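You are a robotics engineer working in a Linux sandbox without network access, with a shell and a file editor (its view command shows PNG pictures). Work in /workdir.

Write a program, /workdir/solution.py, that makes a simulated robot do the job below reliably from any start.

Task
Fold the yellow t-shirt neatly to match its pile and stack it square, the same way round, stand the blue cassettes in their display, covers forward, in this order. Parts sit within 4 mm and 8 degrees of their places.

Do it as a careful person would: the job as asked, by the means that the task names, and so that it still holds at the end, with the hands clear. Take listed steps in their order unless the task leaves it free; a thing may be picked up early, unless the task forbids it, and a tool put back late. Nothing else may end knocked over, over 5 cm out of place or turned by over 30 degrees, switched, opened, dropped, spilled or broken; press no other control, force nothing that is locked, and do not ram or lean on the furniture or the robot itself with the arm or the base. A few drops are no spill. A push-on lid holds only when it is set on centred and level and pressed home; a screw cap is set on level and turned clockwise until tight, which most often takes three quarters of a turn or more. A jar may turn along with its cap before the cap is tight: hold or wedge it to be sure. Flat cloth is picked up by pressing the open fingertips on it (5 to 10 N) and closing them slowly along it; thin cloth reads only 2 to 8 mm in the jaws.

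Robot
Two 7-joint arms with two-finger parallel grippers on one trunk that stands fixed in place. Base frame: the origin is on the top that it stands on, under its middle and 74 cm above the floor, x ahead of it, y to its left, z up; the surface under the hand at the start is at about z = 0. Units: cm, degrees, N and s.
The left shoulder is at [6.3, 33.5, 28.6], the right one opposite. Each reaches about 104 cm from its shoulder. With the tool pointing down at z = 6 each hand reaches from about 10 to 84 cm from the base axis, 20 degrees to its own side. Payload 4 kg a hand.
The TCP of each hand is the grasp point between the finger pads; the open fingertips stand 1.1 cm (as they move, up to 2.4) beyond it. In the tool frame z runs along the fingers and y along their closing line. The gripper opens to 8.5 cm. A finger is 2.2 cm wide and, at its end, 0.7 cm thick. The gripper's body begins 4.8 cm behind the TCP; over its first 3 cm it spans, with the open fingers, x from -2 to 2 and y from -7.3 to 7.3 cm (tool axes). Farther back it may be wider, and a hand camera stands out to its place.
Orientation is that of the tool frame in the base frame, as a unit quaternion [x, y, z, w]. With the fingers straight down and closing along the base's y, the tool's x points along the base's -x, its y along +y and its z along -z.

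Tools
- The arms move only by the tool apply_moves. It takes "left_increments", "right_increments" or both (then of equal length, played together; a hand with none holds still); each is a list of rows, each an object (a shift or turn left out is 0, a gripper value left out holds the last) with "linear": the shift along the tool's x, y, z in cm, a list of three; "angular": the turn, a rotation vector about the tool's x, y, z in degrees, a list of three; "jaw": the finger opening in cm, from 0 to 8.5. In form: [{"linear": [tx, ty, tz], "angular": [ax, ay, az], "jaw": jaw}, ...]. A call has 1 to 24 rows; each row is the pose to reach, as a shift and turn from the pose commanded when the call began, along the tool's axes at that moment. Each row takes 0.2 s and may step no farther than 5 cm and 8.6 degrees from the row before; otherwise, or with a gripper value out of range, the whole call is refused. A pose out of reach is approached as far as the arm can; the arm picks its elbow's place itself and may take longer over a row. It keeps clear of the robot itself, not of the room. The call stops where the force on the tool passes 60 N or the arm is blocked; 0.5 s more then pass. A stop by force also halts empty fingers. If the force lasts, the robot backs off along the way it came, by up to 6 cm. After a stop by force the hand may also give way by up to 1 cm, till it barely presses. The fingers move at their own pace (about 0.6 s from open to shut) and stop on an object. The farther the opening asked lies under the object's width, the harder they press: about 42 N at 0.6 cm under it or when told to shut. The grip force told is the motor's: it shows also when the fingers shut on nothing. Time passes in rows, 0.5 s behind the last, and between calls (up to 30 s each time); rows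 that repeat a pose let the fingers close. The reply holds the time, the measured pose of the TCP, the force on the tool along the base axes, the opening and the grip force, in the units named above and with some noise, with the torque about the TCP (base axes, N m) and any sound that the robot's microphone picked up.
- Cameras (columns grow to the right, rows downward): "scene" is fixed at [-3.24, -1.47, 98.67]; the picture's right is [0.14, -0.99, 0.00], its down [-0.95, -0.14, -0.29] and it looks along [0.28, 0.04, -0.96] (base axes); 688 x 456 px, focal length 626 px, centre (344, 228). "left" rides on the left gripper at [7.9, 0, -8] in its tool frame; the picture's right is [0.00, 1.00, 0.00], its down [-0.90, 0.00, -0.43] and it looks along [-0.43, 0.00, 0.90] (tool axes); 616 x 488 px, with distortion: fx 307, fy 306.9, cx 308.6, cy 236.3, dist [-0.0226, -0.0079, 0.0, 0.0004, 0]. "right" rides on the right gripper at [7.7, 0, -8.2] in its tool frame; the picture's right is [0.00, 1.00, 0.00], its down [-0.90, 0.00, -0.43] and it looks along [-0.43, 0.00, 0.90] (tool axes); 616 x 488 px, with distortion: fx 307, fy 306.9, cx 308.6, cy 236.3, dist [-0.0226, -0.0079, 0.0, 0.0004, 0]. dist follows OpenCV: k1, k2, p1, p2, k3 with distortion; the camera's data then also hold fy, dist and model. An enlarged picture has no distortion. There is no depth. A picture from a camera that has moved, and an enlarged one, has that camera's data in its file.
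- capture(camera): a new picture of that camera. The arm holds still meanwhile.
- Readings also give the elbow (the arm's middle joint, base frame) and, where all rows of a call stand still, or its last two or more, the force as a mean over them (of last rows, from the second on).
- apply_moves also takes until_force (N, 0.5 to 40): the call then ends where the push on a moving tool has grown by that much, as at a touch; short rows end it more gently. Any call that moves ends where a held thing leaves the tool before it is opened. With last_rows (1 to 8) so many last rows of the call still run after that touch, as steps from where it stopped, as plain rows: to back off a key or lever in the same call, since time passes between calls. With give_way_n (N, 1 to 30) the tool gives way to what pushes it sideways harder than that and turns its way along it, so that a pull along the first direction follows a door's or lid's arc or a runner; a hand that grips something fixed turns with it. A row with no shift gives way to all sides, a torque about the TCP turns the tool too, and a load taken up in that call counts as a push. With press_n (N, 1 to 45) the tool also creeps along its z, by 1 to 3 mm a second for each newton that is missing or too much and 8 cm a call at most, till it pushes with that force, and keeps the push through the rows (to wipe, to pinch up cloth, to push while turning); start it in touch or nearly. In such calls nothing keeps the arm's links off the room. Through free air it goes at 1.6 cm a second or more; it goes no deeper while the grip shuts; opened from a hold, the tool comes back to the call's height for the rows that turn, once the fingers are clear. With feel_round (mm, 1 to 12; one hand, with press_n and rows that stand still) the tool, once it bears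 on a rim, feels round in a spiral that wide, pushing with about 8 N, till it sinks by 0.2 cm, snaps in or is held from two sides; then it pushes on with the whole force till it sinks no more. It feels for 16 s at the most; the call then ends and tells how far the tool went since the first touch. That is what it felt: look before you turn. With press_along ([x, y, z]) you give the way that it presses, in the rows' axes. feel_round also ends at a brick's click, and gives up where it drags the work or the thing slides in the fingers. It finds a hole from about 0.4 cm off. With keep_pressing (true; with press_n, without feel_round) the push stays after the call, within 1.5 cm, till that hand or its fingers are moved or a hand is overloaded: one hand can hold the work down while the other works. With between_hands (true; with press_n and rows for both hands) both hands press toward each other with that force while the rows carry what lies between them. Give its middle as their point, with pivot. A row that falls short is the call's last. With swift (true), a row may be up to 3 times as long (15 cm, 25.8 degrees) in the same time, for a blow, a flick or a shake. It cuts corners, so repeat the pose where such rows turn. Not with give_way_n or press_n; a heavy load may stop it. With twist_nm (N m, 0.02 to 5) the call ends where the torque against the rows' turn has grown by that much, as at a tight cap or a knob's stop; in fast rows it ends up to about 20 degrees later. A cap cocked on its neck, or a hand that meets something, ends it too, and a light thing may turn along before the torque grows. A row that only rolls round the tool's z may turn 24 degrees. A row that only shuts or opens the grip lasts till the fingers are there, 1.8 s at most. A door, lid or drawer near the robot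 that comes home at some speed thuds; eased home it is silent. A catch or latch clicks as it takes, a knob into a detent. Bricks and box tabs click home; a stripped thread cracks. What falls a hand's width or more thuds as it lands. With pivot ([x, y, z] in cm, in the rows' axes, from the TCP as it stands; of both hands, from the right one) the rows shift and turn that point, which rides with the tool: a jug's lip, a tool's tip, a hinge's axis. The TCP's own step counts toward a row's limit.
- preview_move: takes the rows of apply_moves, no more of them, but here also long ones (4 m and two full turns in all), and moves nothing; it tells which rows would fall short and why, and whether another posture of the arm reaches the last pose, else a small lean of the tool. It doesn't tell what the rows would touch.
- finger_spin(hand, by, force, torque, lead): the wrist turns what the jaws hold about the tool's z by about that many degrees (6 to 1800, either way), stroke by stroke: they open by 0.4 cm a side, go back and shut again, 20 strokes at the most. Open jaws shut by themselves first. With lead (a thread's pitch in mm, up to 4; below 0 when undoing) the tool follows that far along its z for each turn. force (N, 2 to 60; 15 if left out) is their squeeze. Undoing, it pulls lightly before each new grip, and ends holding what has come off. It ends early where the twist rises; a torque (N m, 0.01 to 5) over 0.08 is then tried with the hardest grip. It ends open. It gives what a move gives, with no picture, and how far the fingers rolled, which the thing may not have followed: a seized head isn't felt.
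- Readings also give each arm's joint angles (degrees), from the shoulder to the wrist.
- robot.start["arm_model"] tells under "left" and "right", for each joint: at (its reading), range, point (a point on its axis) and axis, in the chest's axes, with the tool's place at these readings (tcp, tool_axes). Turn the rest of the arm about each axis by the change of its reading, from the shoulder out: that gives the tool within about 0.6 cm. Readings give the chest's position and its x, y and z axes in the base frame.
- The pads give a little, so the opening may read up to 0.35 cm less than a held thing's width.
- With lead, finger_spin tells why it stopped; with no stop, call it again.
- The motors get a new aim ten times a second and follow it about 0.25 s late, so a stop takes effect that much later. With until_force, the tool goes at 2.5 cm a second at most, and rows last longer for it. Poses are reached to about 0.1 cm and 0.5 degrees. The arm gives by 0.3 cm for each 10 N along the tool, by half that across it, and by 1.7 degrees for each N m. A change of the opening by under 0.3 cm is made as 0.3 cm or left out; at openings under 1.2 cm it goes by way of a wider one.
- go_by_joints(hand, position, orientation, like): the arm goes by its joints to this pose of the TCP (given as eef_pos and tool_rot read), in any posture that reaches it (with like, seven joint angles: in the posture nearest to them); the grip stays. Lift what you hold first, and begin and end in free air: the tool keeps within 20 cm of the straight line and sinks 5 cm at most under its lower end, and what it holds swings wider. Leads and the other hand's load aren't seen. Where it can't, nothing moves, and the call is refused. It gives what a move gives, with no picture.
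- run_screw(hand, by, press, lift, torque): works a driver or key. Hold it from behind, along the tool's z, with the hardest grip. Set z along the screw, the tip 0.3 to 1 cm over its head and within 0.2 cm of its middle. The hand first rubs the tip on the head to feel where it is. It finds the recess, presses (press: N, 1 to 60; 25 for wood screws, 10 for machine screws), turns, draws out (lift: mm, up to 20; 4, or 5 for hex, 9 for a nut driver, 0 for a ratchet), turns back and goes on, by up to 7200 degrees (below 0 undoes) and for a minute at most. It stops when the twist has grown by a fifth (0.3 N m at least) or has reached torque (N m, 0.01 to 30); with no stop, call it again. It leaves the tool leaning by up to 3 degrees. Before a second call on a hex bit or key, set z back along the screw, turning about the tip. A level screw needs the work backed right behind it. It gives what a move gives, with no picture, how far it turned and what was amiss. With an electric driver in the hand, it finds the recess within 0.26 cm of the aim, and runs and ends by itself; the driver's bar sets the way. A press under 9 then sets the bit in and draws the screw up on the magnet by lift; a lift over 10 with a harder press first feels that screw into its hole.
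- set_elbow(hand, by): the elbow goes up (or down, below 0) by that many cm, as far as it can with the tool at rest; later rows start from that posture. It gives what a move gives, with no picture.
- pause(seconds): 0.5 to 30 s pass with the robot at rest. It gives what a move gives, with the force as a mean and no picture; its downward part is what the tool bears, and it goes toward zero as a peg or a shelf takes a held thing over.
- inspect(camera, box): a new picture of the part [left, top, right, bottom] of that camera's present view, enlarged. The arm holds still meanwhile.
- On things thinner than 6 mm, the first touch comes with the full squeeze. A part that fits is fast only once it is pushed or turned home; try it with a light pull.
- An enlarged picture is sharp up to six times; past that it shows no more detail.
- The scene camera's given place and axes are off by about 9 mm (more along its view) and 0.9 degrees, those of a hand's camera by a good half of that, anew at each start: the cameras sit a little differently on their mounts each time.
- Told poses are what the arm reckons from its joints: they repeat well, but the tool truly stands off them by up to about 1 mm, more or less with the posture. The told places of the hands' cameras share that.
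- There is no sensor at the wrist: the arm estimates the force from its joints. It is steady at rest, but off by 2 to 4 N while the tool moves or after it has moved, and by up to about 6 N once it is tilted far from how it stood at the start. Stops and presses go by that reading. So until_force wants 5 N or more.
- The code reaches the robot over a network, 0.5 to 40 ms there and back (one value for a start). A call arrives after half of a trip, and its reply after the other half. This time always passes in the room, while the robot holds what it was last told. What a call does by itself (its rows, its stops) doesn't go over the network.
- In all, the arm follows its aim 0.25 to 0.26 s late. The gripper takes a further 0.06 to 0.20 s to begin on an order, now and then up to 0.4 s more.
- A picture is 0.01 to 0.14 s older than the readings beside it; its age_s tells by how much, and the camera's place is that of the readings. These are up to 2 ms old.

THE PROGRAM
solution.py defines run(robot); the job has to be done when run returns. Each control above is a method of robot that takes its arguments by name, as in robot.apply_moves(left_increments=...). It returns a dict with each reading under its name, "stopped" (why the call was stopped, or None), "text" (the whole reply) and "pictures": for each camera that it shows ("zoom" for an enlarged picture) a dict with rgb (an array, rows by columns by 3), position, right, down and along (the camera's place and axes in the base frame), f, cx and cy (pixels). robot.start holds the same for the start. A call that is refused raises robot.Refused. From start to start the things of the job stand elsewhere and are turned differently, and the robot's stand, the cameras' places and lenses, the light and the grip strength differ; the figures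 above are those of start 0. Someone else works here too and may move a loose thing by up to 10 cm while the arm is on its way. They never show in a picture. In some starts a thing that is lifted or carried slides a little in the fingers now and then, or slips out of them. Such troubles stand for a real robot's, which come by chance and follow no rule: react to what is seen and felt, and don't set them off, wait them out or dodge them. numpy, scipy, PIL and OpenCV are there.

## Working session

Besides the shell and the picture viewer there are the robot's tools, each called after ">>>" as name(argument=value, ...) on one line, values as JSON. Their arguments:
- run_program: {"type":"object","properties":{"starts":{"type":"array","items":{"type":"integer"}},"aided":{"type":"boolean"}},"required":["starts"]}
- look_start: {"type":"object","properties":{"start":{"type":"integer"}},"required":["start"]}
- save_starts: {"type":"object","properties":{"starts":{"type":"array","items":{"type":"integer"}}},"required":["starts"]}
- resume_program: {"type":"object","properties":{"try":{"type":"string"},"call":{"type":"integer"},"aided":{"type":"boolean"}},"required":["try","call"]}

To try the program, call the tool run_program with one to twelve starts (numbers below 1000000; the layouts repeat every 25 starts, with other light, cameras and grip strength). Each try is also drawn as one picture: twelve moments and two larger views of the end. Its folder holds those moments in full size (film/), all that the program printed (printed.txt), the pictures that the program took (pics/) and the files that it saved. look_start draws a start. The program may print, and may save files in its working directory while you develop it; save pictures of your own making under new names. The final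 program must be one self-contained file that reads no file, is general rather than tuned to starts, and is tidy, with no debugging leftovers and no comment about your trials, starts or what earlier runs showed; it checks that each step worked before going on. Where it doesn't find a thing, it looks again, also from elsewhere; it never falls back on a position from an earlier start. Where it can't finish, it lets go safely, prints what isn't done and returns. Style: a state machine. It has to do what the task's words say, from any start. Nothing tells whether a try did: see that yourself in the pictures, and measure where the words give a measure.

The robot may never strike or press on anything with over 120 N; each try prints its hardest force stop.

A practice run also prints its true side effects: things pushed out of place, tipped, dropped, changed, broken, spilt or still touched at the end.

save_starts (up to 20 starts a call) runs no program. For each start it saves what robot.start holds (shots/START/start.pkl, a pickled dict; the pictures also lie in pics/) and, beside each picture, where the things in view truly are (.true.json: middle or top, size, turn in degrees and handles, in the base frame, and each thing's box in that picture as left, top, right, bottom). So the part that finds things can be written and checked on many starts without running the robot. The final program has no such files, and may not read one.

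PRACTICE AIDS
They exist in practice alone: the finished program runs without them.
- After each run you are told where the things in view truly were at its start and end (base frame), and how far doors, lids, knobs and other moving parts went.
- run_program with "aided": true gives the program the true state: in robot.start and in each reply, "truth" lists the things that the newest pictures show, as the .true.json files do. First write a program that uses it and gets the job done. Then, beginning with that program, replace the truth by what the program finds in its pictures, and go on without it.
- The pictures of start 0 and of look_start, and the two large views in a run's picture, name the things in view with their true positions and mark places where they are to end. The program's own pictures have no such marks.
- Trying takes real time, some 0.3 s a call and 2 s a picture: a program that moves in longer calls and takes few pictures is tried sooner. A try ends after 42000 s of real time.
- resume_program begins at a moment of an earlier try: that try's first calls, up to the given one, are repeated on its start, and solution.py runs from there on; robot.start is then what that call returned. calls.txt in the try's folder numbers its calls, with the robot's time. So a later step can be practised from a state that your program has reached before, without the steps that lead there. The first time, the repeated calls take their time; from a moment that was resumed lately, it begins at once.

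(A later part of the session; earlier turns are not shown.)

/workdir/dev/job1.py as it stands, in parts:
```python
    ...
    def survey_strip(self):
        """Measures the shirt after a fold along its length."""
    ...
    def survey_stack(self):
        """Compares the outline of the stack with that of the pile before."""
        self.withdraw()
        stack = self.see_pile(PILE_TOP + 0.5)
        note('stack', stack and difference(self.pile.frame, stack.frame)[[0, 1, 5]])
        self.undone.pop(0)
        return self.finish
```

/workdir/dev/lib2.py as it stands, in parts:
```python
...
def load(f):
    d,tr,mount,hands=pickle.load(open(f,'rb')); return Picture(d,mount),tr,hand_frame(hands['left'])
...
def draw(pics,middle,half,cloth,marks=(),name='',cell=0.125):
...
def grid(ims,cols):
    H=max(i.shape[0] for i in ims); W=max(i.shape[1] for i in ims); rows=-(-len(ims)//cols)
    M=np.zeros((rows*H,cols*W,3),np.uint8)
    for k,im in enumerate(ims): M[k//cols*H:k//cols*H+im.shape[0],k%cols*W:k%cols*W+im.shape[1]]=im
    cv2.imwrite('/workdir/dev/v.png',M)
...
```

```bash
cd /workdir/dev; cat lib2.py sheet.py; ls ../runs/016_start0 ../runs/016_start4; cat ../runs/016_start4/log.txt | cut -c1-220
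```

```text
import pickle,time,glob,re,sys
def note(*a): pass
exec(''.join(open('/workdir/dev/'+f).read() for f in ('core.py','cam.py','tape.py','cloth.py')))
np.set_printoptions(precision=2,suppress=True,linewidth=190)
def load(f):
    d,tr,mount,hands=pickle.load(open(f,'rb')); return Picture(d,mount),tr,hand_frame(hands['left'])
def true_stand(tr):
    st=[t for t in tr if 'stand' in t['name']]
    return frame([*st[0]['centre'][:2],0],st[0]['yaw']-90) if st else None
def draw(pics,middle,half,cloth,marks=(),name='',cell=0.125):
    rgb=0; seen=0
    for p in pics:
        v=p.view(p.rgb,frame(middle),half,cell); c=p.view(p.clear,frame(middle),half,cell)[...,None]
        rgb=np.where(seen,rgb,v); seen=np.where(seen,seen,c)
    im=np.ascontiguousarray(np.where(seen,rgb,rgb//2)[:,:,::-1].astype(np.uint8))
    px=lambda q:tuple(((np.asarray(q)[:2]-middle[:2])/cell+np.array(im.shape[:2])//2).round().astype(int)[::-1].tolist())
    for x in range(-10,70,10):
        cv2.putText(im,str(x),(0,px((x,0))[1]+4),0,0.35,(255,255,255))
        for y in range(-40,80,10): cv2.drawMarker(im,px((x,y)),(255,255,255),0,4)
    for y in range(-40,80,10): cv2.putText(im,str(y),(px((0,y))[0]-8,10),0,0.35,(255,255,255))
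    if cloth is not None:
        for q in cloth.outline: cv2.circle(im,px(q),0,(255,0,255))
        for q in cloth.printed: cv2.circle(im,px(q),0,(255,0,0))
    for m in marks:
        m=np.array(m)
        if m.ndim==1: cv2.circle(im,px(m),3,(0,0,255),-1)
        else: cv2.polylines(im,[np.array([px(q) for q in m])],False,(255,255,0))
    cv2.putText(im,name,(4,im.shape[0]-5),0,0.42,(0,0,255)); return im
def grid(ims,cols):
    H=max(i.shape[0] for i in ims); W=max(i.shape[1] for i in ims); rows=-(-len(ims)//cols)
    M=np.zeros((rows*H,cols*W,3),np.uint8)
    for k,im in enumerate(ims): M[k//cols*H:k//cols*H+im.shape[0],k%cols*W:k%cols*W+im.shape[1]]=im
    cv2.imwrite('/workdir/dev/v.png',M)
def box(P): return [on(P.frame,x,y*P.width/2) for x,y in((0,1),(P.length,1),(P.length,-1),(0,-1),(0,1))]
import sys,pickle,cv2,numpy as np
# sheet.py cols scale pkl... -> dev/v.png
cols,sc=int(sys.argv[1]),float(sys.argv[2]); ims=[]
for f in sys.argv[3:]:
    im=pickle.load(open(f,'rb'))[0]['rgb'][:,:,::-1].copy() if f.endswith('pkl') else cv2.imread(f)
    im=cv2.resize(im,None,fx=sc,fy=sc,interpolation=cv2.INTER_AREA if sc<1 else cv2.INTER_CUBIC)
    cv2.putText(im,'/'.join(f.split('/')[-2:])[:-4],(4,14),0,0.45,(0,0,255),1); ims.append(im)
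H=max(i.shape[0] for i in ims); W=max(i.shape[1] for i in ims); rows=-(-len(ims)//cols)
M=np.zeros((rows*H,cols*W,3),np.uint8)
for k,im in enumerate(ims): M[k//cols*H:k//cols*H+im.shape[0],k%cols*W:k%cols*W+im.shape[1]]=im
cv2.imwrite('/workdir/dev/v.png',M)
../runs/016_start0:
01_prepare.pkl
02_prepare.pkl
03_prepare.pkl
04_prepare.pkl
05_prepare.pkl
06_prepare.pkl
07_prepare.pkl
08_survey_pile.pkl
09_survey_shirt.pkl
10_survey_shirt.pkl
11_survey_shirt.pkl
12_survey_shirt.pkl
13_open_shirt.pkl
14_open_shirt_scene.pk
15_survey_shirt.pkl
16_survey_shirt.pkl
17_spread_shirt_scene.pk
18_survey_shirt.pkl
19_survey_shirt.pkl
20_fold_first_side_scene.pk
21_survey_strip.pkl
22_survey_strip.pkl
23_stack_shirt_scene.pk
24_survey_stack.pkl
calls.txt
film
film.png
log.txt
pics
printed.txt
solution.py

../runs/016_start4:
01_prepare.pkl
02_prepare.pkl
03_prepare.pkl
04_prepare.pkl
05_prepare.pkl
06_prepare.pkl
07_prepare.pkl
08_survey_pile.pkl
09_survey_shirt.pkl
10_survey_shirt.pkl
11_open_shirt.pkl
12_open_shirt.pkl
13_open_shirt_scene.pk
14_survey_shirt.pkl
15_survey_shirt.pkl
16_survey_shirt.pkl
17_spread_shirt_scene.pk
18_survey_shirt.pkl
19_survey_shirt.pkl
20_fold_first_side_scene.pk
21_survey_strip.pkl
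22_survey_strip.pkl
23_stack_shirt_scene.pk
24_survey_stack.pkl
calls.txt
film
film.png
log.txt
pics
printed.txt
solution.py
STATE prepare
  . t 18.9 real 71 l [29.8, -12.6, 28.5, -90.4, -0.1, -7.9] w8.53  
  pic 01_prepare
  . t 22.1 real 86 l [32.6, -21.1, 15.1, -180.2, -23.2, 0.2] w8.53  
  pic 02_prepare
  . t 23.8 real 95 l [31.5, -17.6, 18.1, -200.3, -7.5, 2.8] w8.53  
  pic 03_prepare
  . t 27.4 real 111 l [16.5, -14.7, 18.1, -90.2, 0.1, -7.9] w8.53  
  pic 04_prepare
  . t 29.2 real 120 l [23.5, -10.8, 12.4, -90.2, 0.2, -33.1] w8.53  
  pic 05_prepare
  . t 30.3 real 126 l [23.5, -10.8, 16.0, -90.2, 0.1, -33.0] w8.53  
  . t 31.7 real 132 l [32.5, -14.6, 17.1, -90.3, -0.2, -8.1] w8.53  
  pic 06_prepare
  . t 34.3 real 144 l [20.0, -14.3, 15.0, -30.2, 6.9, -3.9] w8.53  
  pic 07_prepare
calibrated 7 0.8886861313868614 [-0.24  0.02 -0.85 -0.39 -0.22  0.12] [ 23.91 -21.11   0.     0.     0.     3.53]
STATE survey_pile
  . t 39.2 real 166 l [22.8, 55.0, 37.2, -0.2, 8.1, -0.2] w8.53  
  pic 08_survey_pile
pile (array([  37.36,   57.05, -175.1 ]), array([18.43, 22.5 ,  0.28]))
STATE survey_shirt
  . t 42.8 real 181 l [28.4, 39.6, 37.2, -0.1, -0.1, 0.1] w3.96 r [29.9, -20.0, 24.0, 60.1, 0.1, -0.1] w4.04  
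  . t 44.7 real 190 l [29.2, 16.0, 40.3, -0.2, 10.0, 0.1] w8.48  
  pic 09_survey_shirt
  . t 45.9 real 196 l [24.9, 16.1, 43.1, -0.3, -10.6, -1.3] w8.48  
  pic 10_survey_shirt
hem 8
STATE open_shirt
  . t 50.9 real 229 r [34.0, 11.1, 1.4, -89.8, 0.2, -0.1] w4.08  
  . t 54.8 real 399 r [34.3, 11.2, 0.3, -90.2, 0.8, 0.2] w0.4  
  . t 56.8 real 497 r [37.9, -0.1, 8.6, -49.7, -0.4, -0.4] w0.36  
  . t 57.9 real 558 l [29.2, 16.1, 40.3, -0.1, 10.1, 0.1] w8.48  
  pic 11_open_shirt
  . t 59.1 real 625 l [24.9, 16.1, 43.1, -0.3, -10.4, -1.5] w8.48  
  pic 12_open_shirt
  . t 62.4 real 816 l [23.1, 29.2, 1.5, -22.2, -14.9, 6.0] w4.0  
  . t 66.0 real 1007 l [22.7, 29.3, 0.6, -22.1, -14.9, 6.1] w0.32  
  . t 69.5 real 1089 l [8.9, 10.8, 31.6, -15.1, 0.1, -0.1] w0.28 r [51.3, -0.8, 32.0, -15.3, -0.2, 0.5] w0.36  
  . t 72.2 real 1149 l [5.1, 11.7, 31.9, -15.1, 0.3, -0.2] w0.28 r [55.0, -1.7, 31.9, -15.2, -0.3, 0.5] w0.36 stopped in row 10 (left hand): the force on the tool changed by as much as was asked; the  EARLY
  . t 78.1 real 1284 l [24.6, 38.4, 9.3, -15.2, -13.9, -3.7] w2.48 r [53.1, 28.0, 9.2, -14.9, 8.4, 11.0] w2.48  
STATE survey_shirt
  . t 82.6 real 1314 l [29.3, 31.2, 34.0, -7.5, -0.3, 0.0] w4.0 r [30.2, -20.2, 24.1, 60.3, 0.1, -0.2] w4.08  
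  . t 83.9 real 1318 l [29.1, 16.0, 40.3, 0.0, 9.4, 0.5] w8.53  
  pic 14_survey_shirt
  . t 85.1 real 1323 l [24.8, 16.0, 43.1, -0.1, -10.8, -1.3] w8.53  
  pic 15_survey_shirt
  . t 86.5 real 1328 l [33.7, 16.0, 36.3, 0.1, 19.6, 0.1] w8.53  
  pic 16_survey_shirt
hem 2.6
face 49.72000000000001 5.880000000000001 16.917443734615414 20.887823071903046
body True [32.14  6.99 78.93] [32.44 30.44  2.64] -17.88076558786294 19.070744947316275
STATE spread_shirt
  . t 90.7 real 1348 l [18.4, 11.0, 1.5, -11.4, -1.5, 0.4] w4.04 r [46.5, 5.1, 1.4, 169.1, -0.0, -0.5] w4.08  
  . t 94.8 real 1438 l [18.4, 11.0, 0.2, -11.3, -1.2, 0.6] w0.24 r [46.6, 5.3, 0.3, 169.2, 0.4, 0.4] w0.32  
  . t 100.3 real 1549 l [53.8, 33.3, 21.6, -79.9, -0.1, -0.1] w0.24 r [58.7, 5.5, 21.6, 99.7, -0.0, -0.7] w0.32  
  . t 106.5 real 1663 l [13.3, 23.4, 6.6, -80.0, -32.0, 13.6] w2.6 r [17.3, -2.0, 7.2, 100.1, -26.5, 0.0] w2.52  
STATE survey_shirt
  . t 109.2 real 1673 l [23.7, 23.7, 34.1, -40.0, -0.0, -0.1] w4.0 r [30.0, -20.2, 24.0, 59.7, -0.4, 0.0] w4.0  
  . t 111.0 real 1678 l [29.2, 16.0, 40.4, 0.1, 10.0, 0.0] w8.53  
  pic 18_survey_shirt
  . t 112.2 real 1682 l [25.0, 16.0, 43.2, 0.0, -10.3, -1.6] w8.53  
  pic 19_survey_shirt
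hem 3.3
body True [10.2  11.07  7.56] [31.57 43.65  0.26] -21.597105626664103 21.460575125219375
STATE fold_first_side
  . t 116.8 real 1702 l [13.0, 1.8, 1.5, 7.6, -0.2, -0.0] w4.0 r [47.9, 6.3, 1.4, 187.6, -0.2, 0.2] w4.0  
  . t 125.1 real 1901 l [13.0, 1.7, 0.3, 7.5, 0.3, -0.3] w0.8 r [48.0, 6.5, 0.3, 187.5, 0.1, 0.5] w0.4  
  . t 129.9 real 2034 l [57.1, 35.4, 18.5, -90.1, -0.4, 0.2] w0.36 r [57.0, 0.2, 18.5, 90.3, -0.2, -0.6] w0.36  
  . t 138.5 real 2278 l [26.2, 35.1, 7.0, -90.0, -27.9, -0.2] w2.32 r [26.2, 0.6, 7.1, 89.7, -28.2, 0.4] w2.48  
STATE survey_strip
  . t 141.1 real 2287 l [30.0, 29.5, 34.0, -44.8, -0.0, -0.1] w4.04 r [29.9, -19.9, 23.9, 59.7, 0.1, 0.3] w3.96  
  . t 142.8 real 2292 l [29.2, 15.9, 40.4, 0.3, 10.2, 0.0] w8.48  
  pic 21_survey_strip
strip [ 34.64  36.62 -92.29] [26.47 44.18  0.16] 0.05187854572570849 5.271704354088341
STATE fold_second_side
  . t 147.2 real 2306 l [39.2, 34.9, 1.6, -92.2, 0.2, -0.0] w4.04 r [37.6, -1.4, 1.5, 87.5, -0.1, 0.2] w3.96  
  . t 155.6 real 2497 l [39.2, 34.9, 0.3, -92.2, 0.2, 0.3] w0.8 r [37.7, -1.3, 0.3, 87.6, 0.0, 0.3] w0.72  
  . t 164.4 real 2755 l [36.3, 34.9, 7.6, -92.4, 10.0, -2.2] w2.56 r [32.7, -1.2, 6.8, 87.7, 27.7, -1.3] w2.44  
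STATE survey_strip
  . t 167.1 real 2763 l [35.1, 29.6, 33.8, -46.5, 0.1, -0.3] w4.04 r [30.1, -19.9, 24.0, 59.8, 0.2, 0.4] w4.04  
  . t 168.9 real 2769 l [29.2, 16.2, 40.2, 0.2, 10.2, -0.2] w8.53  
  pic 22_survey_strip
strip [ 30.6   36.8  -91.72] [17.9  44.12  0.54] 0.08291770554459355 0.018946486119164163
STATE stack_shirt
  . t 172.7 real 2795 l [22.5, 14.7, 1.8, -1.7, -3.0, -0.2] w3.96 r [37.3, 14.3, 2.1, -1.8, -14.9, 0.5] w4.04  
  . t 183.8 real 3117 l [22.5, 14.7, 0.4, -1.7, -3.0, -0.5] w0.36 r [36.9, 14.5, 0.6, -1.6, -14.7, 0.9] w0.76  
  . t 188.4 real 3294 l [12.8, 62.2, 28.9, -85.2, -26.8, -1.9] w0.32 r [14.2, 47.9, 28.5, -85.2, -27.7, 33.0] w0.4  
  . t 192.7 real 3423 l [32.0, 63.8, 12.8, -85.2, 29.7, 2.7] w2.52 r [33.6, 46.8, 12.3, -85.2, 28.4, 24.6] w2.48  
STATE survey_stack
  . t 198.4 real 3438 l [32.9, 43.8, 33.9, -42.5, -0.0, 0.3] w4.04 r [29.8, -20.1, 23.7, 59.7, 0.1, 0.1] w3.96  
  . t 200.2 real 3443 l [19.6, 55.9, 39.1, 0.1, 8.1, 0.1] w8.53  
  pic 24_survey_stack
pile (array([  37.95,   56.74, -175.91]), array([23.23, 22.7 ,  1.52]))
stack [-0.56  0.36 -0.81]
STATE finish
  . t 203.7 real 3453 l [33.9, 9.9, 29.7, -30.0, -0.3, 0.3] w8.53  
```

```bash
cd /workdir/dev; python3 sheet.py 2 1.0 $(for s in 0 4 6 17; do ls ../runs/016_start$s/*survey_stack.pkl | tail -1; done)
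```

```text
(no output)
```

View /workdir/dev/v.png

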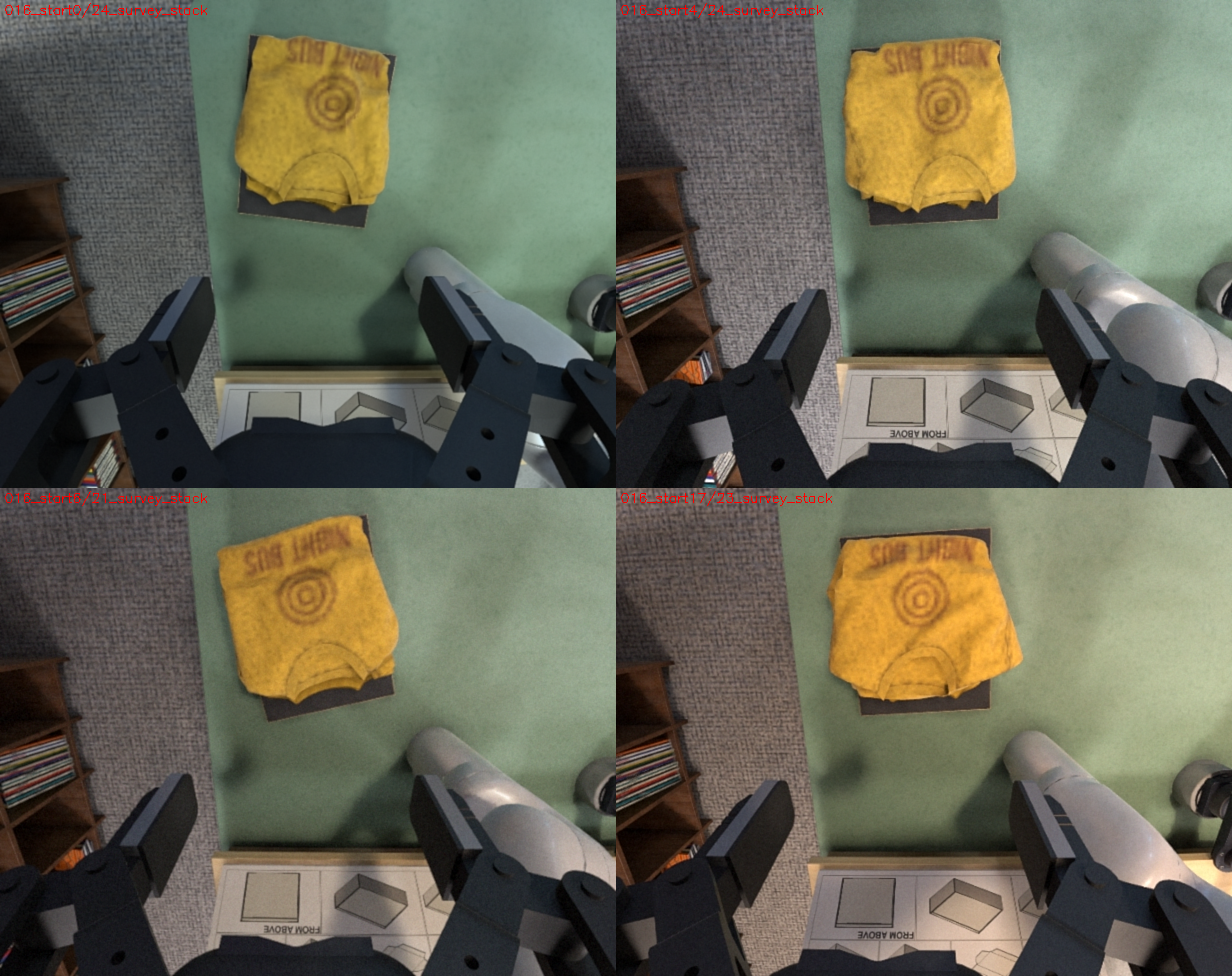

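View /workdir/runs/016_start4/film.png

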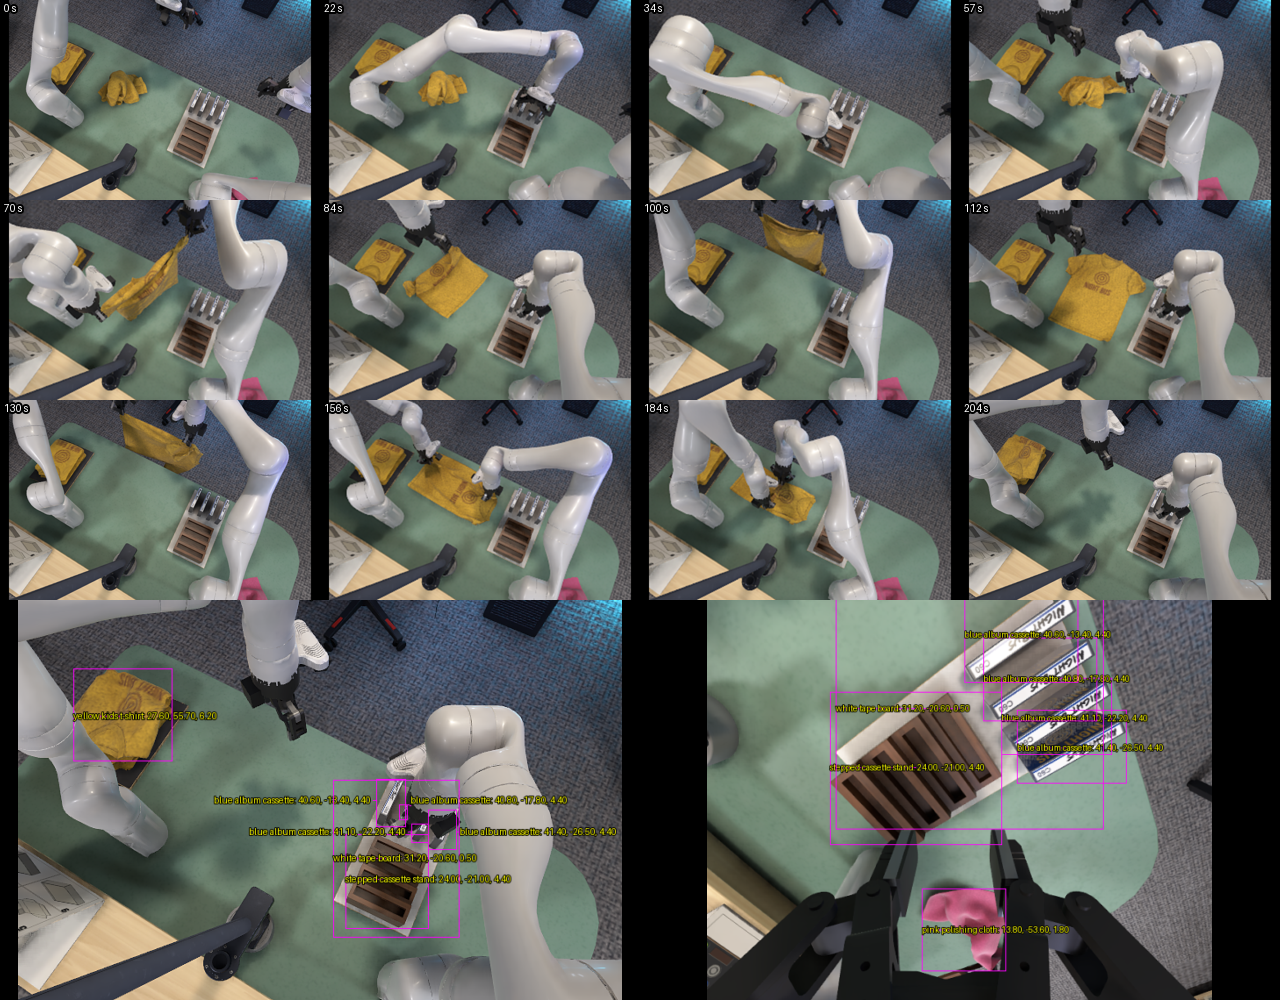

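```bash
cd /workdir/dev; cat > t23.py <<'E'
from lib2 import *
ims=[]
for s in (0,4,6,17):
    fs=sorted(glob.glob(f'../runs/016_start{s}/*survey_strip.pkl'))
    for f in fs[-2:]:
        p,tr,h=load(f)
        mid=np.array([31,15,0.4]); half=(19,27)
        sh=[t for t in tr if 'shirt' in t['name']]
        if s==0: print(sh)
        marks=[v for t in sh for k,v in t.get('handles',{}).items()] if isinstance(sh[0].get('handles',{}),dict) else []
        ims.append(draw([p],mid,half,None,marks,f[7:],cell=0.1))
grid(ims,2)
E
python3 t23.py
```

```text
[{'name': 'yellow kids t-shirt', 'centre': [34.5, 13.6, 0.4], 'corners': [[54.9, 3.9, -2.8], [48.8, 36.0, 0.2], [21.3, 35.5, 1.0], [22.3, -3.8, 1.0]], 'top_z': 2.9, 'own_corners': [[48.8, 36.0, 0.2], [23.7, 35.8, 0.2], [32.4, 2.4, 0.7], [54.0, 3.1, -2.2]], 'lies_open': 0.78, 'neck': [31.7, -6.4, 0.2]}]
[{'name': 'yellow kids t-shirt', 'centre': [31.3, 13.6, 1.0], 'corners': [[38.9, -4.8, 1.0], [38.6, 36.4, 1.8], [21.9, 36.0, 0.2], [23.1, -3.9, 0.7]], 'top_z': 3.5, 'own_corners': [[33.1, 35.7, 0.2], [23.9, 36.0, 0.2], [32.9, 2.8, 0.3], [37.6, 3.4, 0.6]], 'lies_open': 0.49, 'neck': [32.3, -6.6, 0.2]}]
```

View /workdir/dev/v.png

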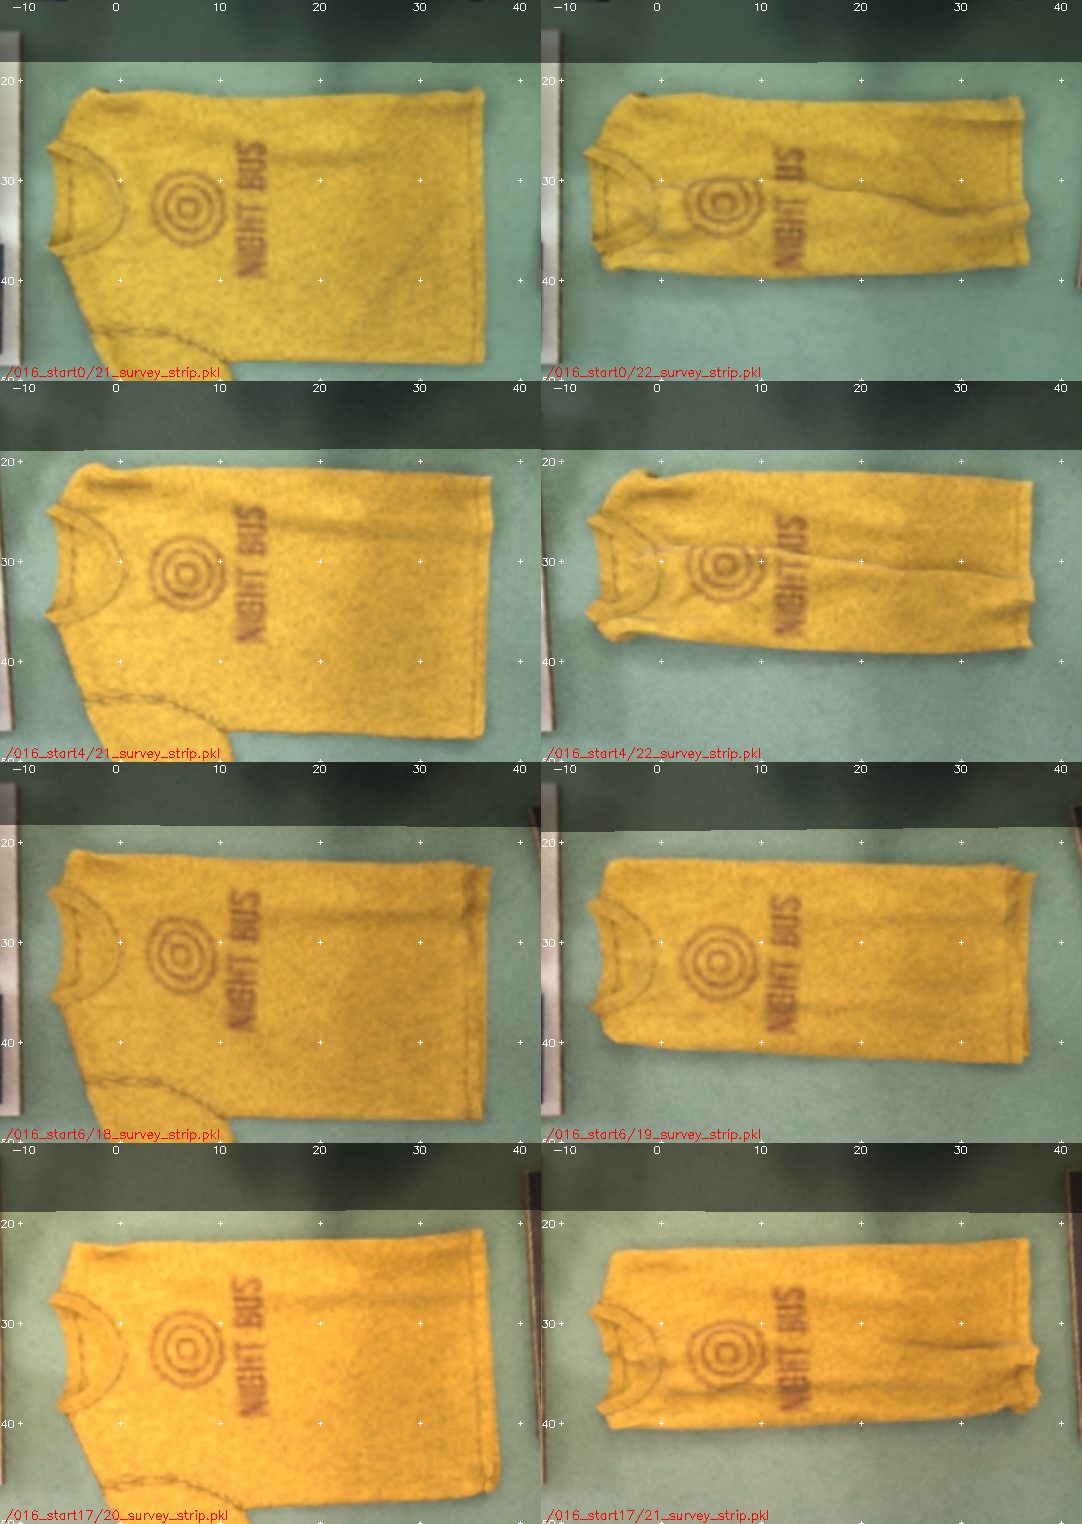

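```bash
cd /workdir/dev; cat > t24.py <<'E'
from lib2 import *
ims=[]
for s in (0,4,6,17):
    for pat in ('*stack_shirt_scene.pk',):
        f=sorted(glob.glob(f'../runs/016_start{s}/'+pat))[-1]
        d,tr=pickle.load(open(f,'rb'))
        sh=[t for t in tr if 'shirt' in t['name']]
        print(s,sh)
        im=d['rgb'][:,:,::-1].copy(); ims.append(im)
    f=sorted(glob.glob(f'../runs/016_start{s}/*survey_stack.pkl'))[-1]
    print('   ',[t for t in pickle.load(open(f,'rb'))[1] if 'shirt' in t['name'] or 'pile' in t['name']])
grid(ims,2)
E
python3 t24.py
```

```text
0 [{'name': 'yellow kids t-shirt', 'centre': [16.1, 55.7, 19.9], 'corners': [[20.6, 63.1, 7.7], [12.1, 66.6, 14.9], [8.6, 48.3, 13.7], [16.7, 47.4, 24.5]], 'top_z': 30.4, 'own_corners': [[17.8, 52.3, 7.7], [19.6, 62.9, 7.7], [17.6, 57.2, 16.2], [19.7, 54.9, 14.7]], 'lies_open': 0.13, 'neck': [12.5, 55.4, 9.8]}, {'name': 'folded yellow t-shirt', 'centre': [29.6, 54.8, 4.0], 'size': [18.9, 22.9, 2.1], 'yaw': 84.0, 'tilt': 0, 'foot_top_z': [3.0, 5.1]}, {'name': 'folded yellow t-shirt', 'centre': [28.6, 55.1, 1.9], 'size': [18.9, 22.9, 2.1], 'yaw': 81.0, 'tilt': 0, 'foot_top_z': [0.7, 3.1]}, {'name': 'black shirt board', 'centre': [29.0, 54.4, 0.5], 'size': [22.0, 27.0, 0.9], 'yaw': 83.0, 'tilt': 0, 'foot_top_z': [0.0, 0.9]}]
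    [{'name': 'yellow kids t-shirt', 'centre': [31.2, 53.6, 6.5], 'corners': [[41.7, 61.3, 6.8], [22.9, 63.5, 5.4], [19.7, 44.7, 4.4], [38.8, 44.2, 6.5]], 'top_z': 8.9, 'own_corners': [[19.5, 50.9, 6.2], [23.8, 63.8, 5.8], [28.2, 55.7, 7.0], [27.0, 53.8, 5.5]], 'lies_open': 0.29, 'neck': [20.4, 53.7, 6.2]}, {'name': 'folded yellow t-shirt', 'centre': [29.6, 54.8, 4.0], 'size': [18.9, 22.9, 2.1], 'yaw': 84.0, 'tilt': 0, 'foot_top_z': [3.0, 5.1]}, {'name': 'folded yellow t-shirt', 'centre': [28.6, 55.1, 1.9], 'size': [18.9, 22.9, 2.1], 'yaw': 81.0, 'tilt': 0, 'foot_top_z': [0.7, 3.1]}, {'name': 'black shirt board', 'centre': [29.0, 54.4, 0.5], 'size': [22.0, 27.0, 0.9], 'yaw': 83.0, 'tilt': 0, 'foot_top_z': [0.0, 0.9]}]
4 [{'name': 'yellow kids t-shirt', 'centre': [12.9, 54.8, 19.3], 'corners': [[17.5, 46.4, 13.7], [16.3, 63.9, 10.8], [8.3, 67.4, 14.0], [6.9, 45.2, 12.7]], 'top_z': 30.3, 'own_corners': [[14.2, 49.5, 7.2], [13.7, 64.5, 8.5], [12.4, 60.2, 13.5], [14.6, 55.1, 12.5]], 'lies_open': 0.14, 'neck': [10.6, 52.7, 9.0]}, {'name': 'folded yellow t-shirt', 'centre': [26.3, 56.2, 4.0], 'size': [18.9, 22.9, 2.1], 'yaw': 95.0, 'tilt': 0, 'foot_top_z': [3.0, 5.1]}, {'name': 'folded yellow t-shirt', 'centre': [25.1, 55.5, 1.9], 'size': [18.9, 22.9, 2.1], 'yaw': 92.0, 'tilt': 0, 'foot_top_z': [0.7, 3.1]}, {'name': 'black shirt board', 'centre': [25.8, 55.7, 0.5], 'size': [22.0, 27.0, 0.9], 'yaw': 93.0, 'tilt': 0, 'foot_top_z': [0.0, 0.9]}]
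    [{'name': 'yellow kids t-shirt', 'centre': [27.6, 55.7, 6.2], 'corners': [[37.6, 47.1, 6.7], [36.6, 65.6, 7.0], [17.1, 66.2, 3.8], [20.7, 43.2, 5.4]], 'top_z': 8.9, 'own_corners': [[18.4, 48.1, 5.7], [17.1, 66.2, 3.8], [21.7, 60.8, 6.2], [21.4, 55.3, 6.4]], 'lies_open': 0.32, 'neck': [17.1, 52.6, 5.5]}, {'name': 'folded yellow t-shirt', 'centre': [26.3, 56.2, 4.0], 'size': [18.9, 22.9, 2.1], 'yaw': 95.0, 'tilt': 0, 'foot_top_z': [3.0, 5.1]}, {'name': 'folded yellow t-shirt', 'centre': [25.1, 55.5, 1.9], 'size': [18.9, 22.9, 2.1], 'yaw': 92.0, 'tilt': 0, 'foot_top_z': [0.7, 3.1]}, {'name': 'black shirt board', 'centre': [25.8, 55.7, 0.5], 'size': [22.0, 27.0, 0.9], 'yaw': 93.0, 'tilt': 0, 'foot_top_z': [0.0, 0.9]}]
6 [{'name': 'yellow kids t-shirt', 'centre': [14.0, 51.7, 19.6], 'corners': [[18.4, 43.4, 25.8], [15.3, 62.3, 8.5], [7.7, 60.8, 12.3], [11.2, 40.8, 13.0]], 'top_z': 30.2, 'own_corners': [[13.7, 44.9, 7.2], [12.5, 61.7, 8.1], [14.1, 54.8, 13.8], [15.0, 51.6, 14.5]], 'lies_open': 0.11, 'neck': [10.9, 50.4, 10.4]}, {'name': 'folded yellow t-shirt', 'centre': [27.4, 55.1, 4.0], 'size': [18.9, 22.9, 2.1], 'yaw': 104.0, 'tilt': 0, 'foot_top_z': [3.0, 5.1]}, {'name': 'folded yellow t-shirt', 'centre': [26.4, 53.8, 1.9], 'size': [18.9, 22.9, 2.1], 'yaw': 102.0, 'tilt': 0, 'foot_top_z': [0.7, 3.1]}, {'name': 'black shirt board', 'centre': [27.0, 54.5, 0.5], 'size': [22.0, 27.0, 0.9], 'yaw': 103.0, 'tilt': 0, 'foot_top_z': [0.0, 0.9]}]
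    [{'name': 'yellow kids t-shirt', 'centre': [29.1, 55.4, 6.2], 'corners': [[40.3, 48.4, 5.9], [36.3, 67.0, 7.0], [17.1, 64.7, 2.2], [20.8, 42.4, 5.1]], 'top_z': 8.4, 'own_corners': [[20.2, 44.6, 6.2], [18.0, 64.1, 1.9], [25.3, 57.0, 6.4], [24.8, 53.6, 5.5]], 'lies_open': 0.32, 'neck': [19.5, 52.5, 5.5]}, {'name': 'folded yellow t-shirt', 'centre': [27.4, 55.1, 4.0], 'size': [18.9, 22.9, 2.1], 'yaw': 104.0, 'tilt': 0, 'foot_top_z': [3.0, 5.1]}, {'name': 'folded yellow t-shirt', 'centre': [26.4, 53.8, 1.9], 'size': [18.9, 22.9, 2.1], 'yaw': 102.0, 'tilt': 0, 'foot_top_z': [0.7, 3.1]}, {'name': 'black shirt board', 'centre': [27.0, 54.5, 0.5], 'size': [22.0, 27.0, 0.9], 'yaw': 103.0, 'tilt': 0, 'foot_top_z': [0.0, 0.9]}]
17 [{'name': 'yellow kids t-shirt', 'centre': [14.5, 51.5, 18.4], 'corners': [[19.6, 42.8, 11.9], [17.7, 62.1, 9.5], [8.6, 63.0, 14.0], [7.8, 39.6, 13.1]], 'top_z': 30.5, 'own_corners': [[19.0, 42.6, 5.6], [17.1, 62.6, 8.2], [14.7, 56.3, 12.5], [15.2, 44.0, 9.3]], 'lies_open': 0.15, 'neck': [14.0, 53.2, 8.6]}, {'name': 'folded yellow t-shirt', 'centre': [28.0, 52.8, 4.0], 'size': [18.9, 22.9, 2.1], 'yaw': 94.0, 'tilt': 0, 'foot_top_z': [3.0, 5.1]}, {'name': 'folded yellow t-shirt', 'centre': [26.8, 52.1, 1.9], 'size': [18.9, 22.9, 2.1], 'yaw': 92.0, 'tilt': 0, 'foot_top_z': [0.7, 3.1]}, {'name': 'black shirt board', 'centre': [27.5, 52.3, 0.5], 'size': [22.0, 27.0, 0.9], 'yaw': 93.0, 'tilt': 0, 'foot_top_z': [0.0, 0.9]}]
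    [{'name': 'yellow kids t-shirt', 'centre': [28.4, 52.1, 5.8], 'corners': [[38.5, 43.8, 5.6], [37.9, 62.3, 6.1], [18.6, 63.0, 2.7], [23.4, 37.0, 4.0]], 'top_z': 8.7, 'own_corners': [[22.5, 42.0, 1.3], [21.1, 61.8, 3.8], [22.1, 56.7, 5.6], [20.3, 43.7, 5.9]], 'lies_open': 0.34, 'neck': [18.4, 52.9, 6.3]}, {'name': 'folded yellow t-shirt', 'centre': [28.0, 52.8, 4.0], 'size': [18.9, 22.9, 2.1], 'yaw': 94.0, 'tilt': 0, 'foot_top_z': [3.0, 5.1]}, {'name': 'folded yellow t-shirt', 'centre': [26.8, 52.1, 1.9], 'size': [18.9, 22.9, 2.1], 'yaw': 92.0, 'tilt': 0, 'foot_top_z': [0.7, 3.1]}, {'name': 'black shirt board', 'centre': [27.5, 52.3, 0.5], 'size': [22.0, 27.0, 0.9], 'yaw': 93.0, 'tilt': 0, 'foot_top_z': [0.0, 0.9]}]
```

View /workdir/dev/v.png

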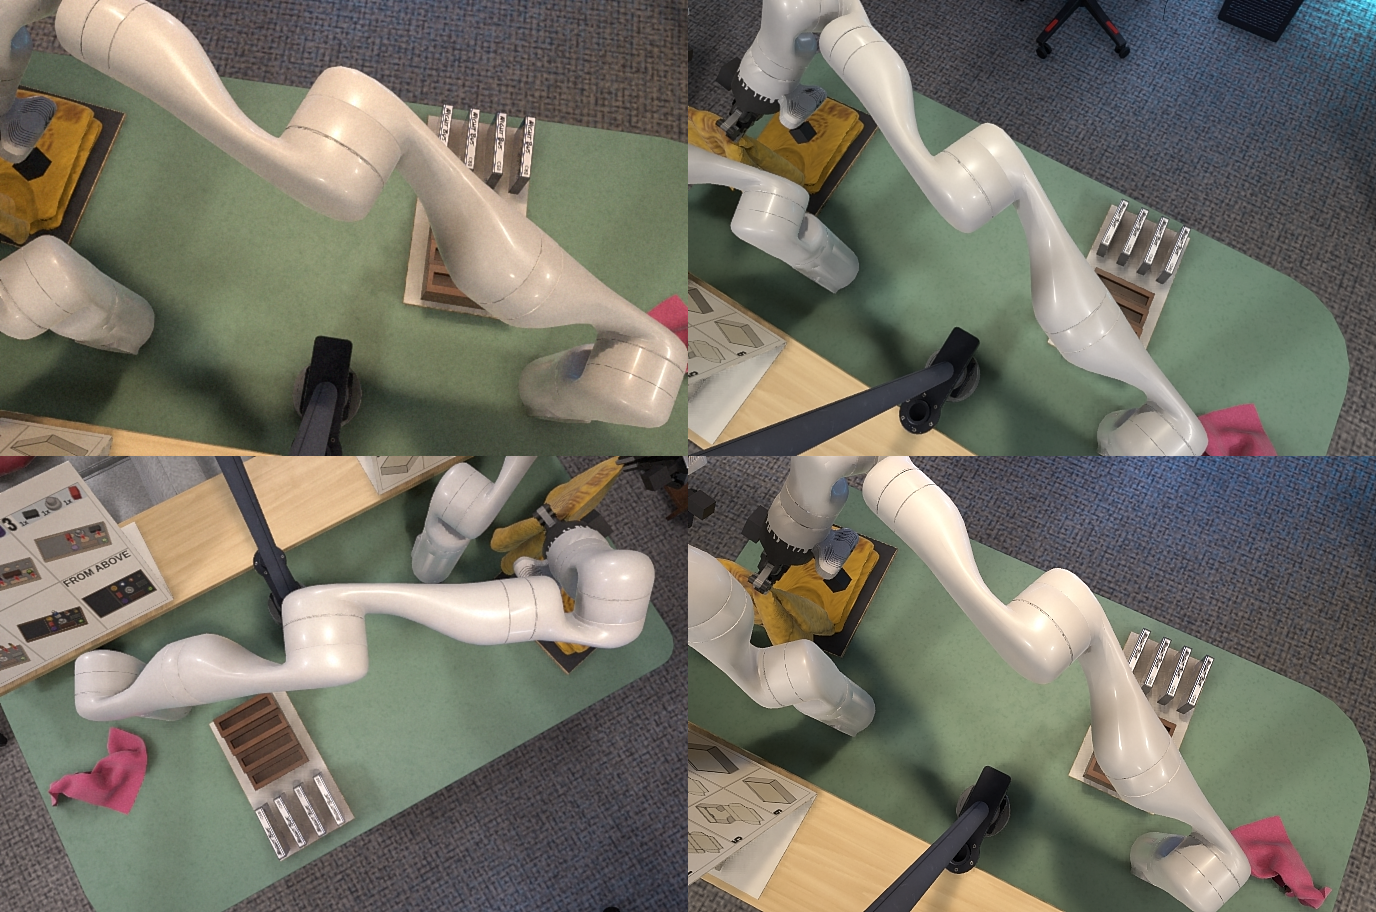

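```bash
cd /workdir/dev; cat > vs.py <<'E'
# vs.py run_dir cols [first last]: ortho mosaics of consecutive table pictures
from lib2 import *
d=sys.argv[1]; cols=int(sys.argv[2]); lo,hi=(int(sys.argv[3]),int(sys.argv[4])) if len(sys.argv)>3 else (0,999)
groups=[]; last=None
for f in sorted(glob.glob(d+'/*.pkl'),key=lambda f:int(f.split('/')[-1].split('_')[0])):
    n=f.split('/')[-1][:-4]; k=int(n.split('_')[0]); st=n.split('_',1)[1]
    if not lo<=k<=hi or not any(w in st for w in('shirt','strip')): continue
    p,tr,h=load(f)
    first=abs(h[0,3]-29.2)<1.5 or not groups
    if first: groups.append([n,[p],tr])
    else: groups[-1][1].append(p)
ims=[]
for n,ps,tr in groups:
    sh=[t for t in tr or [] if 'kids' in t['name']]
    marks=[c[:2] for c in sh[0]['own_corners']] if sh else []
    ims.append(draw(ps,np.array([31,15,0.4]),(28,31),None,marks,n,cell=0.2))
grid(ims,cols)
E
python3 vs.py ../runs/016_start2 4; grep -v '^  ' ../runs/016_start2/log.txt | cut -c1-150 | tr '\n' '|' | cut -c1-3500
```

```text
STATE prepare|calibrated 7 0.9659413434247871 [-0.15 -0.13  1.5  -0.12 -0.28  0.04] [ 22.08 -18.99   0.     0.     0.    -1.68]|STATE survey_pile|pile (array([ 39.26,  55.6 , 176.73]), array([18.42, 22.41,  0.33]))|STATE survey_shirt|hem 8|STATE open_shirt|STATE survey_shirt|hem 3.3|face 21.000000000000004 0.08000000000000002 25.348229092637908 24.024407846019542|body False [29.94  5.85 71.2 ] [32.09 31.17  1.09] -17.301692082890995 19.210729142423304|STATE spread_shirt|STATE survey_shirt|hem 2.3|body True [11.26 11.92  9.84] [31.39 42.01  0.33] -24.453197713679202 18.87120911061698|STATE fold_first_side|STATE survey_strip|strip [ 34.8  36.2 -90. ] [26.6 40.6  3.8] 0.1000000000000032 4.30000000000001|TROUBLE the fold is not neat|STATE let_go|STATE survey_shirt|hem 5.4|body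 True [ 34.7  36.2 -90. ] [26.4 40.6  4. ] -13.30001261876322 17.49998980994878|STATE spread_shirt|STATE survey_shirt|hem 6.2|body True [10.72 11.27 11.98] [27.19 41.14  2.36] -16.189796317950595 18.45748172336218|STATE spread_shirt|STATE survey_shirt|hem 6.7|body True [ 9.9  11.22  9.84] [27.22 41.01  1.49] -15.761861184524488 18.564237317752845|STATE spread_shirt|STATE survey_shirt|hem 7.0|body True [ 25.88  28.64 -72.84] [39.08 30.99  3.98] -21.64668060108366 20.505434871133545|STATE spread_shirt|TROUBLE stopped in row 1 (left hand): the arm was blocked (arm near the other arm); the commanded pose is now the measured one|STATE let_go|STATE survey_shirt|hem 7.1|body True [ 25.88  28.64 -72.84] [39.03 30.87  3.77] -21.646048659072285 20.50605982389174|STATE spread_shirt|TROUBLE a hand fell short of its goal|STATE let_go|STATE survey_shirt|hem 7.1|body True [ 25.87  28.63 -72.85] [39.   30.87  3.75] -21.697981548522502 20.51249617841963|STATE spread_shirt|TROUBLE a hand fell short of its goal|STATE let_go|STATE finish|
```

View /workdir/dev/v.png

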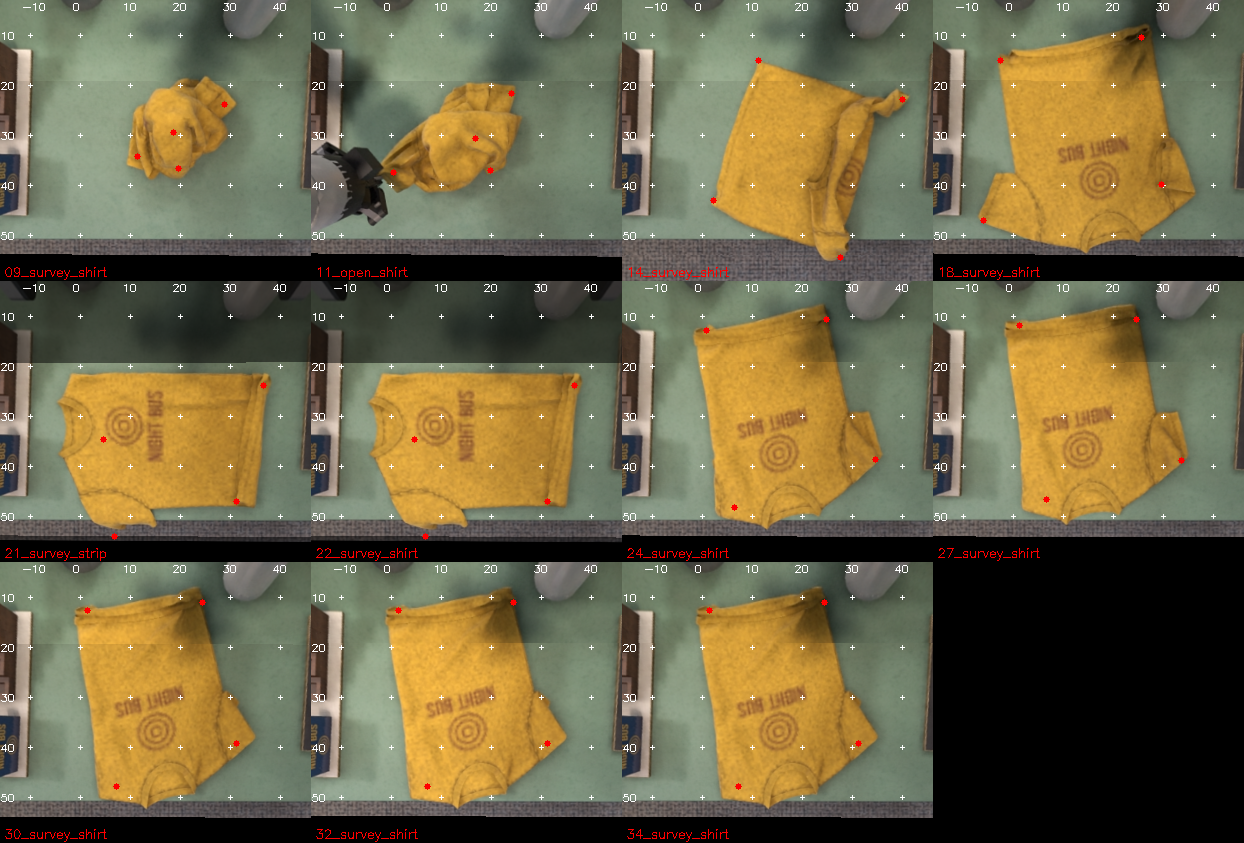

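```bash
cd /workdir/dev; python3 vs.py ../runs/016_start3 4; cp v.png v0.png; grep -v '^  ' ../runs/016_start3/log.txt | cut -c1-100 | tr '\n' '|' | cut -c1-1800; echo; grep -A4 'STATE fold_first' ../runs/016_start3/log.txt | cut -c1-220; python3 vs.py ../runs/016_start19 4 0 24
```

```text
STATE prepare|calibrated 7 0.8740808823529411 [ 0.61 -0.42 -0.58 -0.39  0.02  0.03] [ 22.15 -21.38   0.     0.    |STATE survey_pile|pile (array([  42.  ,   54.34, -172.57]), array([18.35, 22.64,  0.34]))|STATE survey_shirt|hem 8|STATE open_shirt|STATE survey_shirt|hem 4.5|face 10.400000000000002 0.0 0 22.96312700424488|body False [33.29  9.4  73.45] [30.39 27.58  3.49] -16.849806302217978 20.43702886078159|STATE spread_shirt|STATE survey_shirt|hem 3.2|body True [ 8.7  11.28  8.13] [32.15 44.15  0.23] -25.20784246022419 20.95198429236521|STATE fold_first_side|TROUBLE a hand does not hold the cloth|STATE let_go|STATE survey_shirt|hem 8|STATE open_shirt|STATE survey_shirt|hem 8|STATE open_shirt|STATE survey_shirt|hem 6.4|body False [ 39.61  34.41 -93.43] [25.   24.76  8.56] -19.973370090461394 14.35258086688409|STATE spread_shirt|STATE survey_shirt|hem 8|STATE open_shirt|STATE survey_shirt|hem 8|STATE finish|

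STATE fold_first_side
  . t 119.8 real 1786 l [11.6, 2.0, 1.6, 8.1, -0.4, 0.1] w4.03 r [47.9, 7.1, 1.4, 187.9, -0.4, -0.3] w4.03  
  . t 132.8 real 2158 l [11.7, 1.9, 0.2, 8.1, -0.4, 0.2] w0.0 r [48.0, 7.2, 0.3, 188.0, -0.2, 0.1] w0.32  
TROUBLE a hand does not hold the cloth
STATE let_go
```

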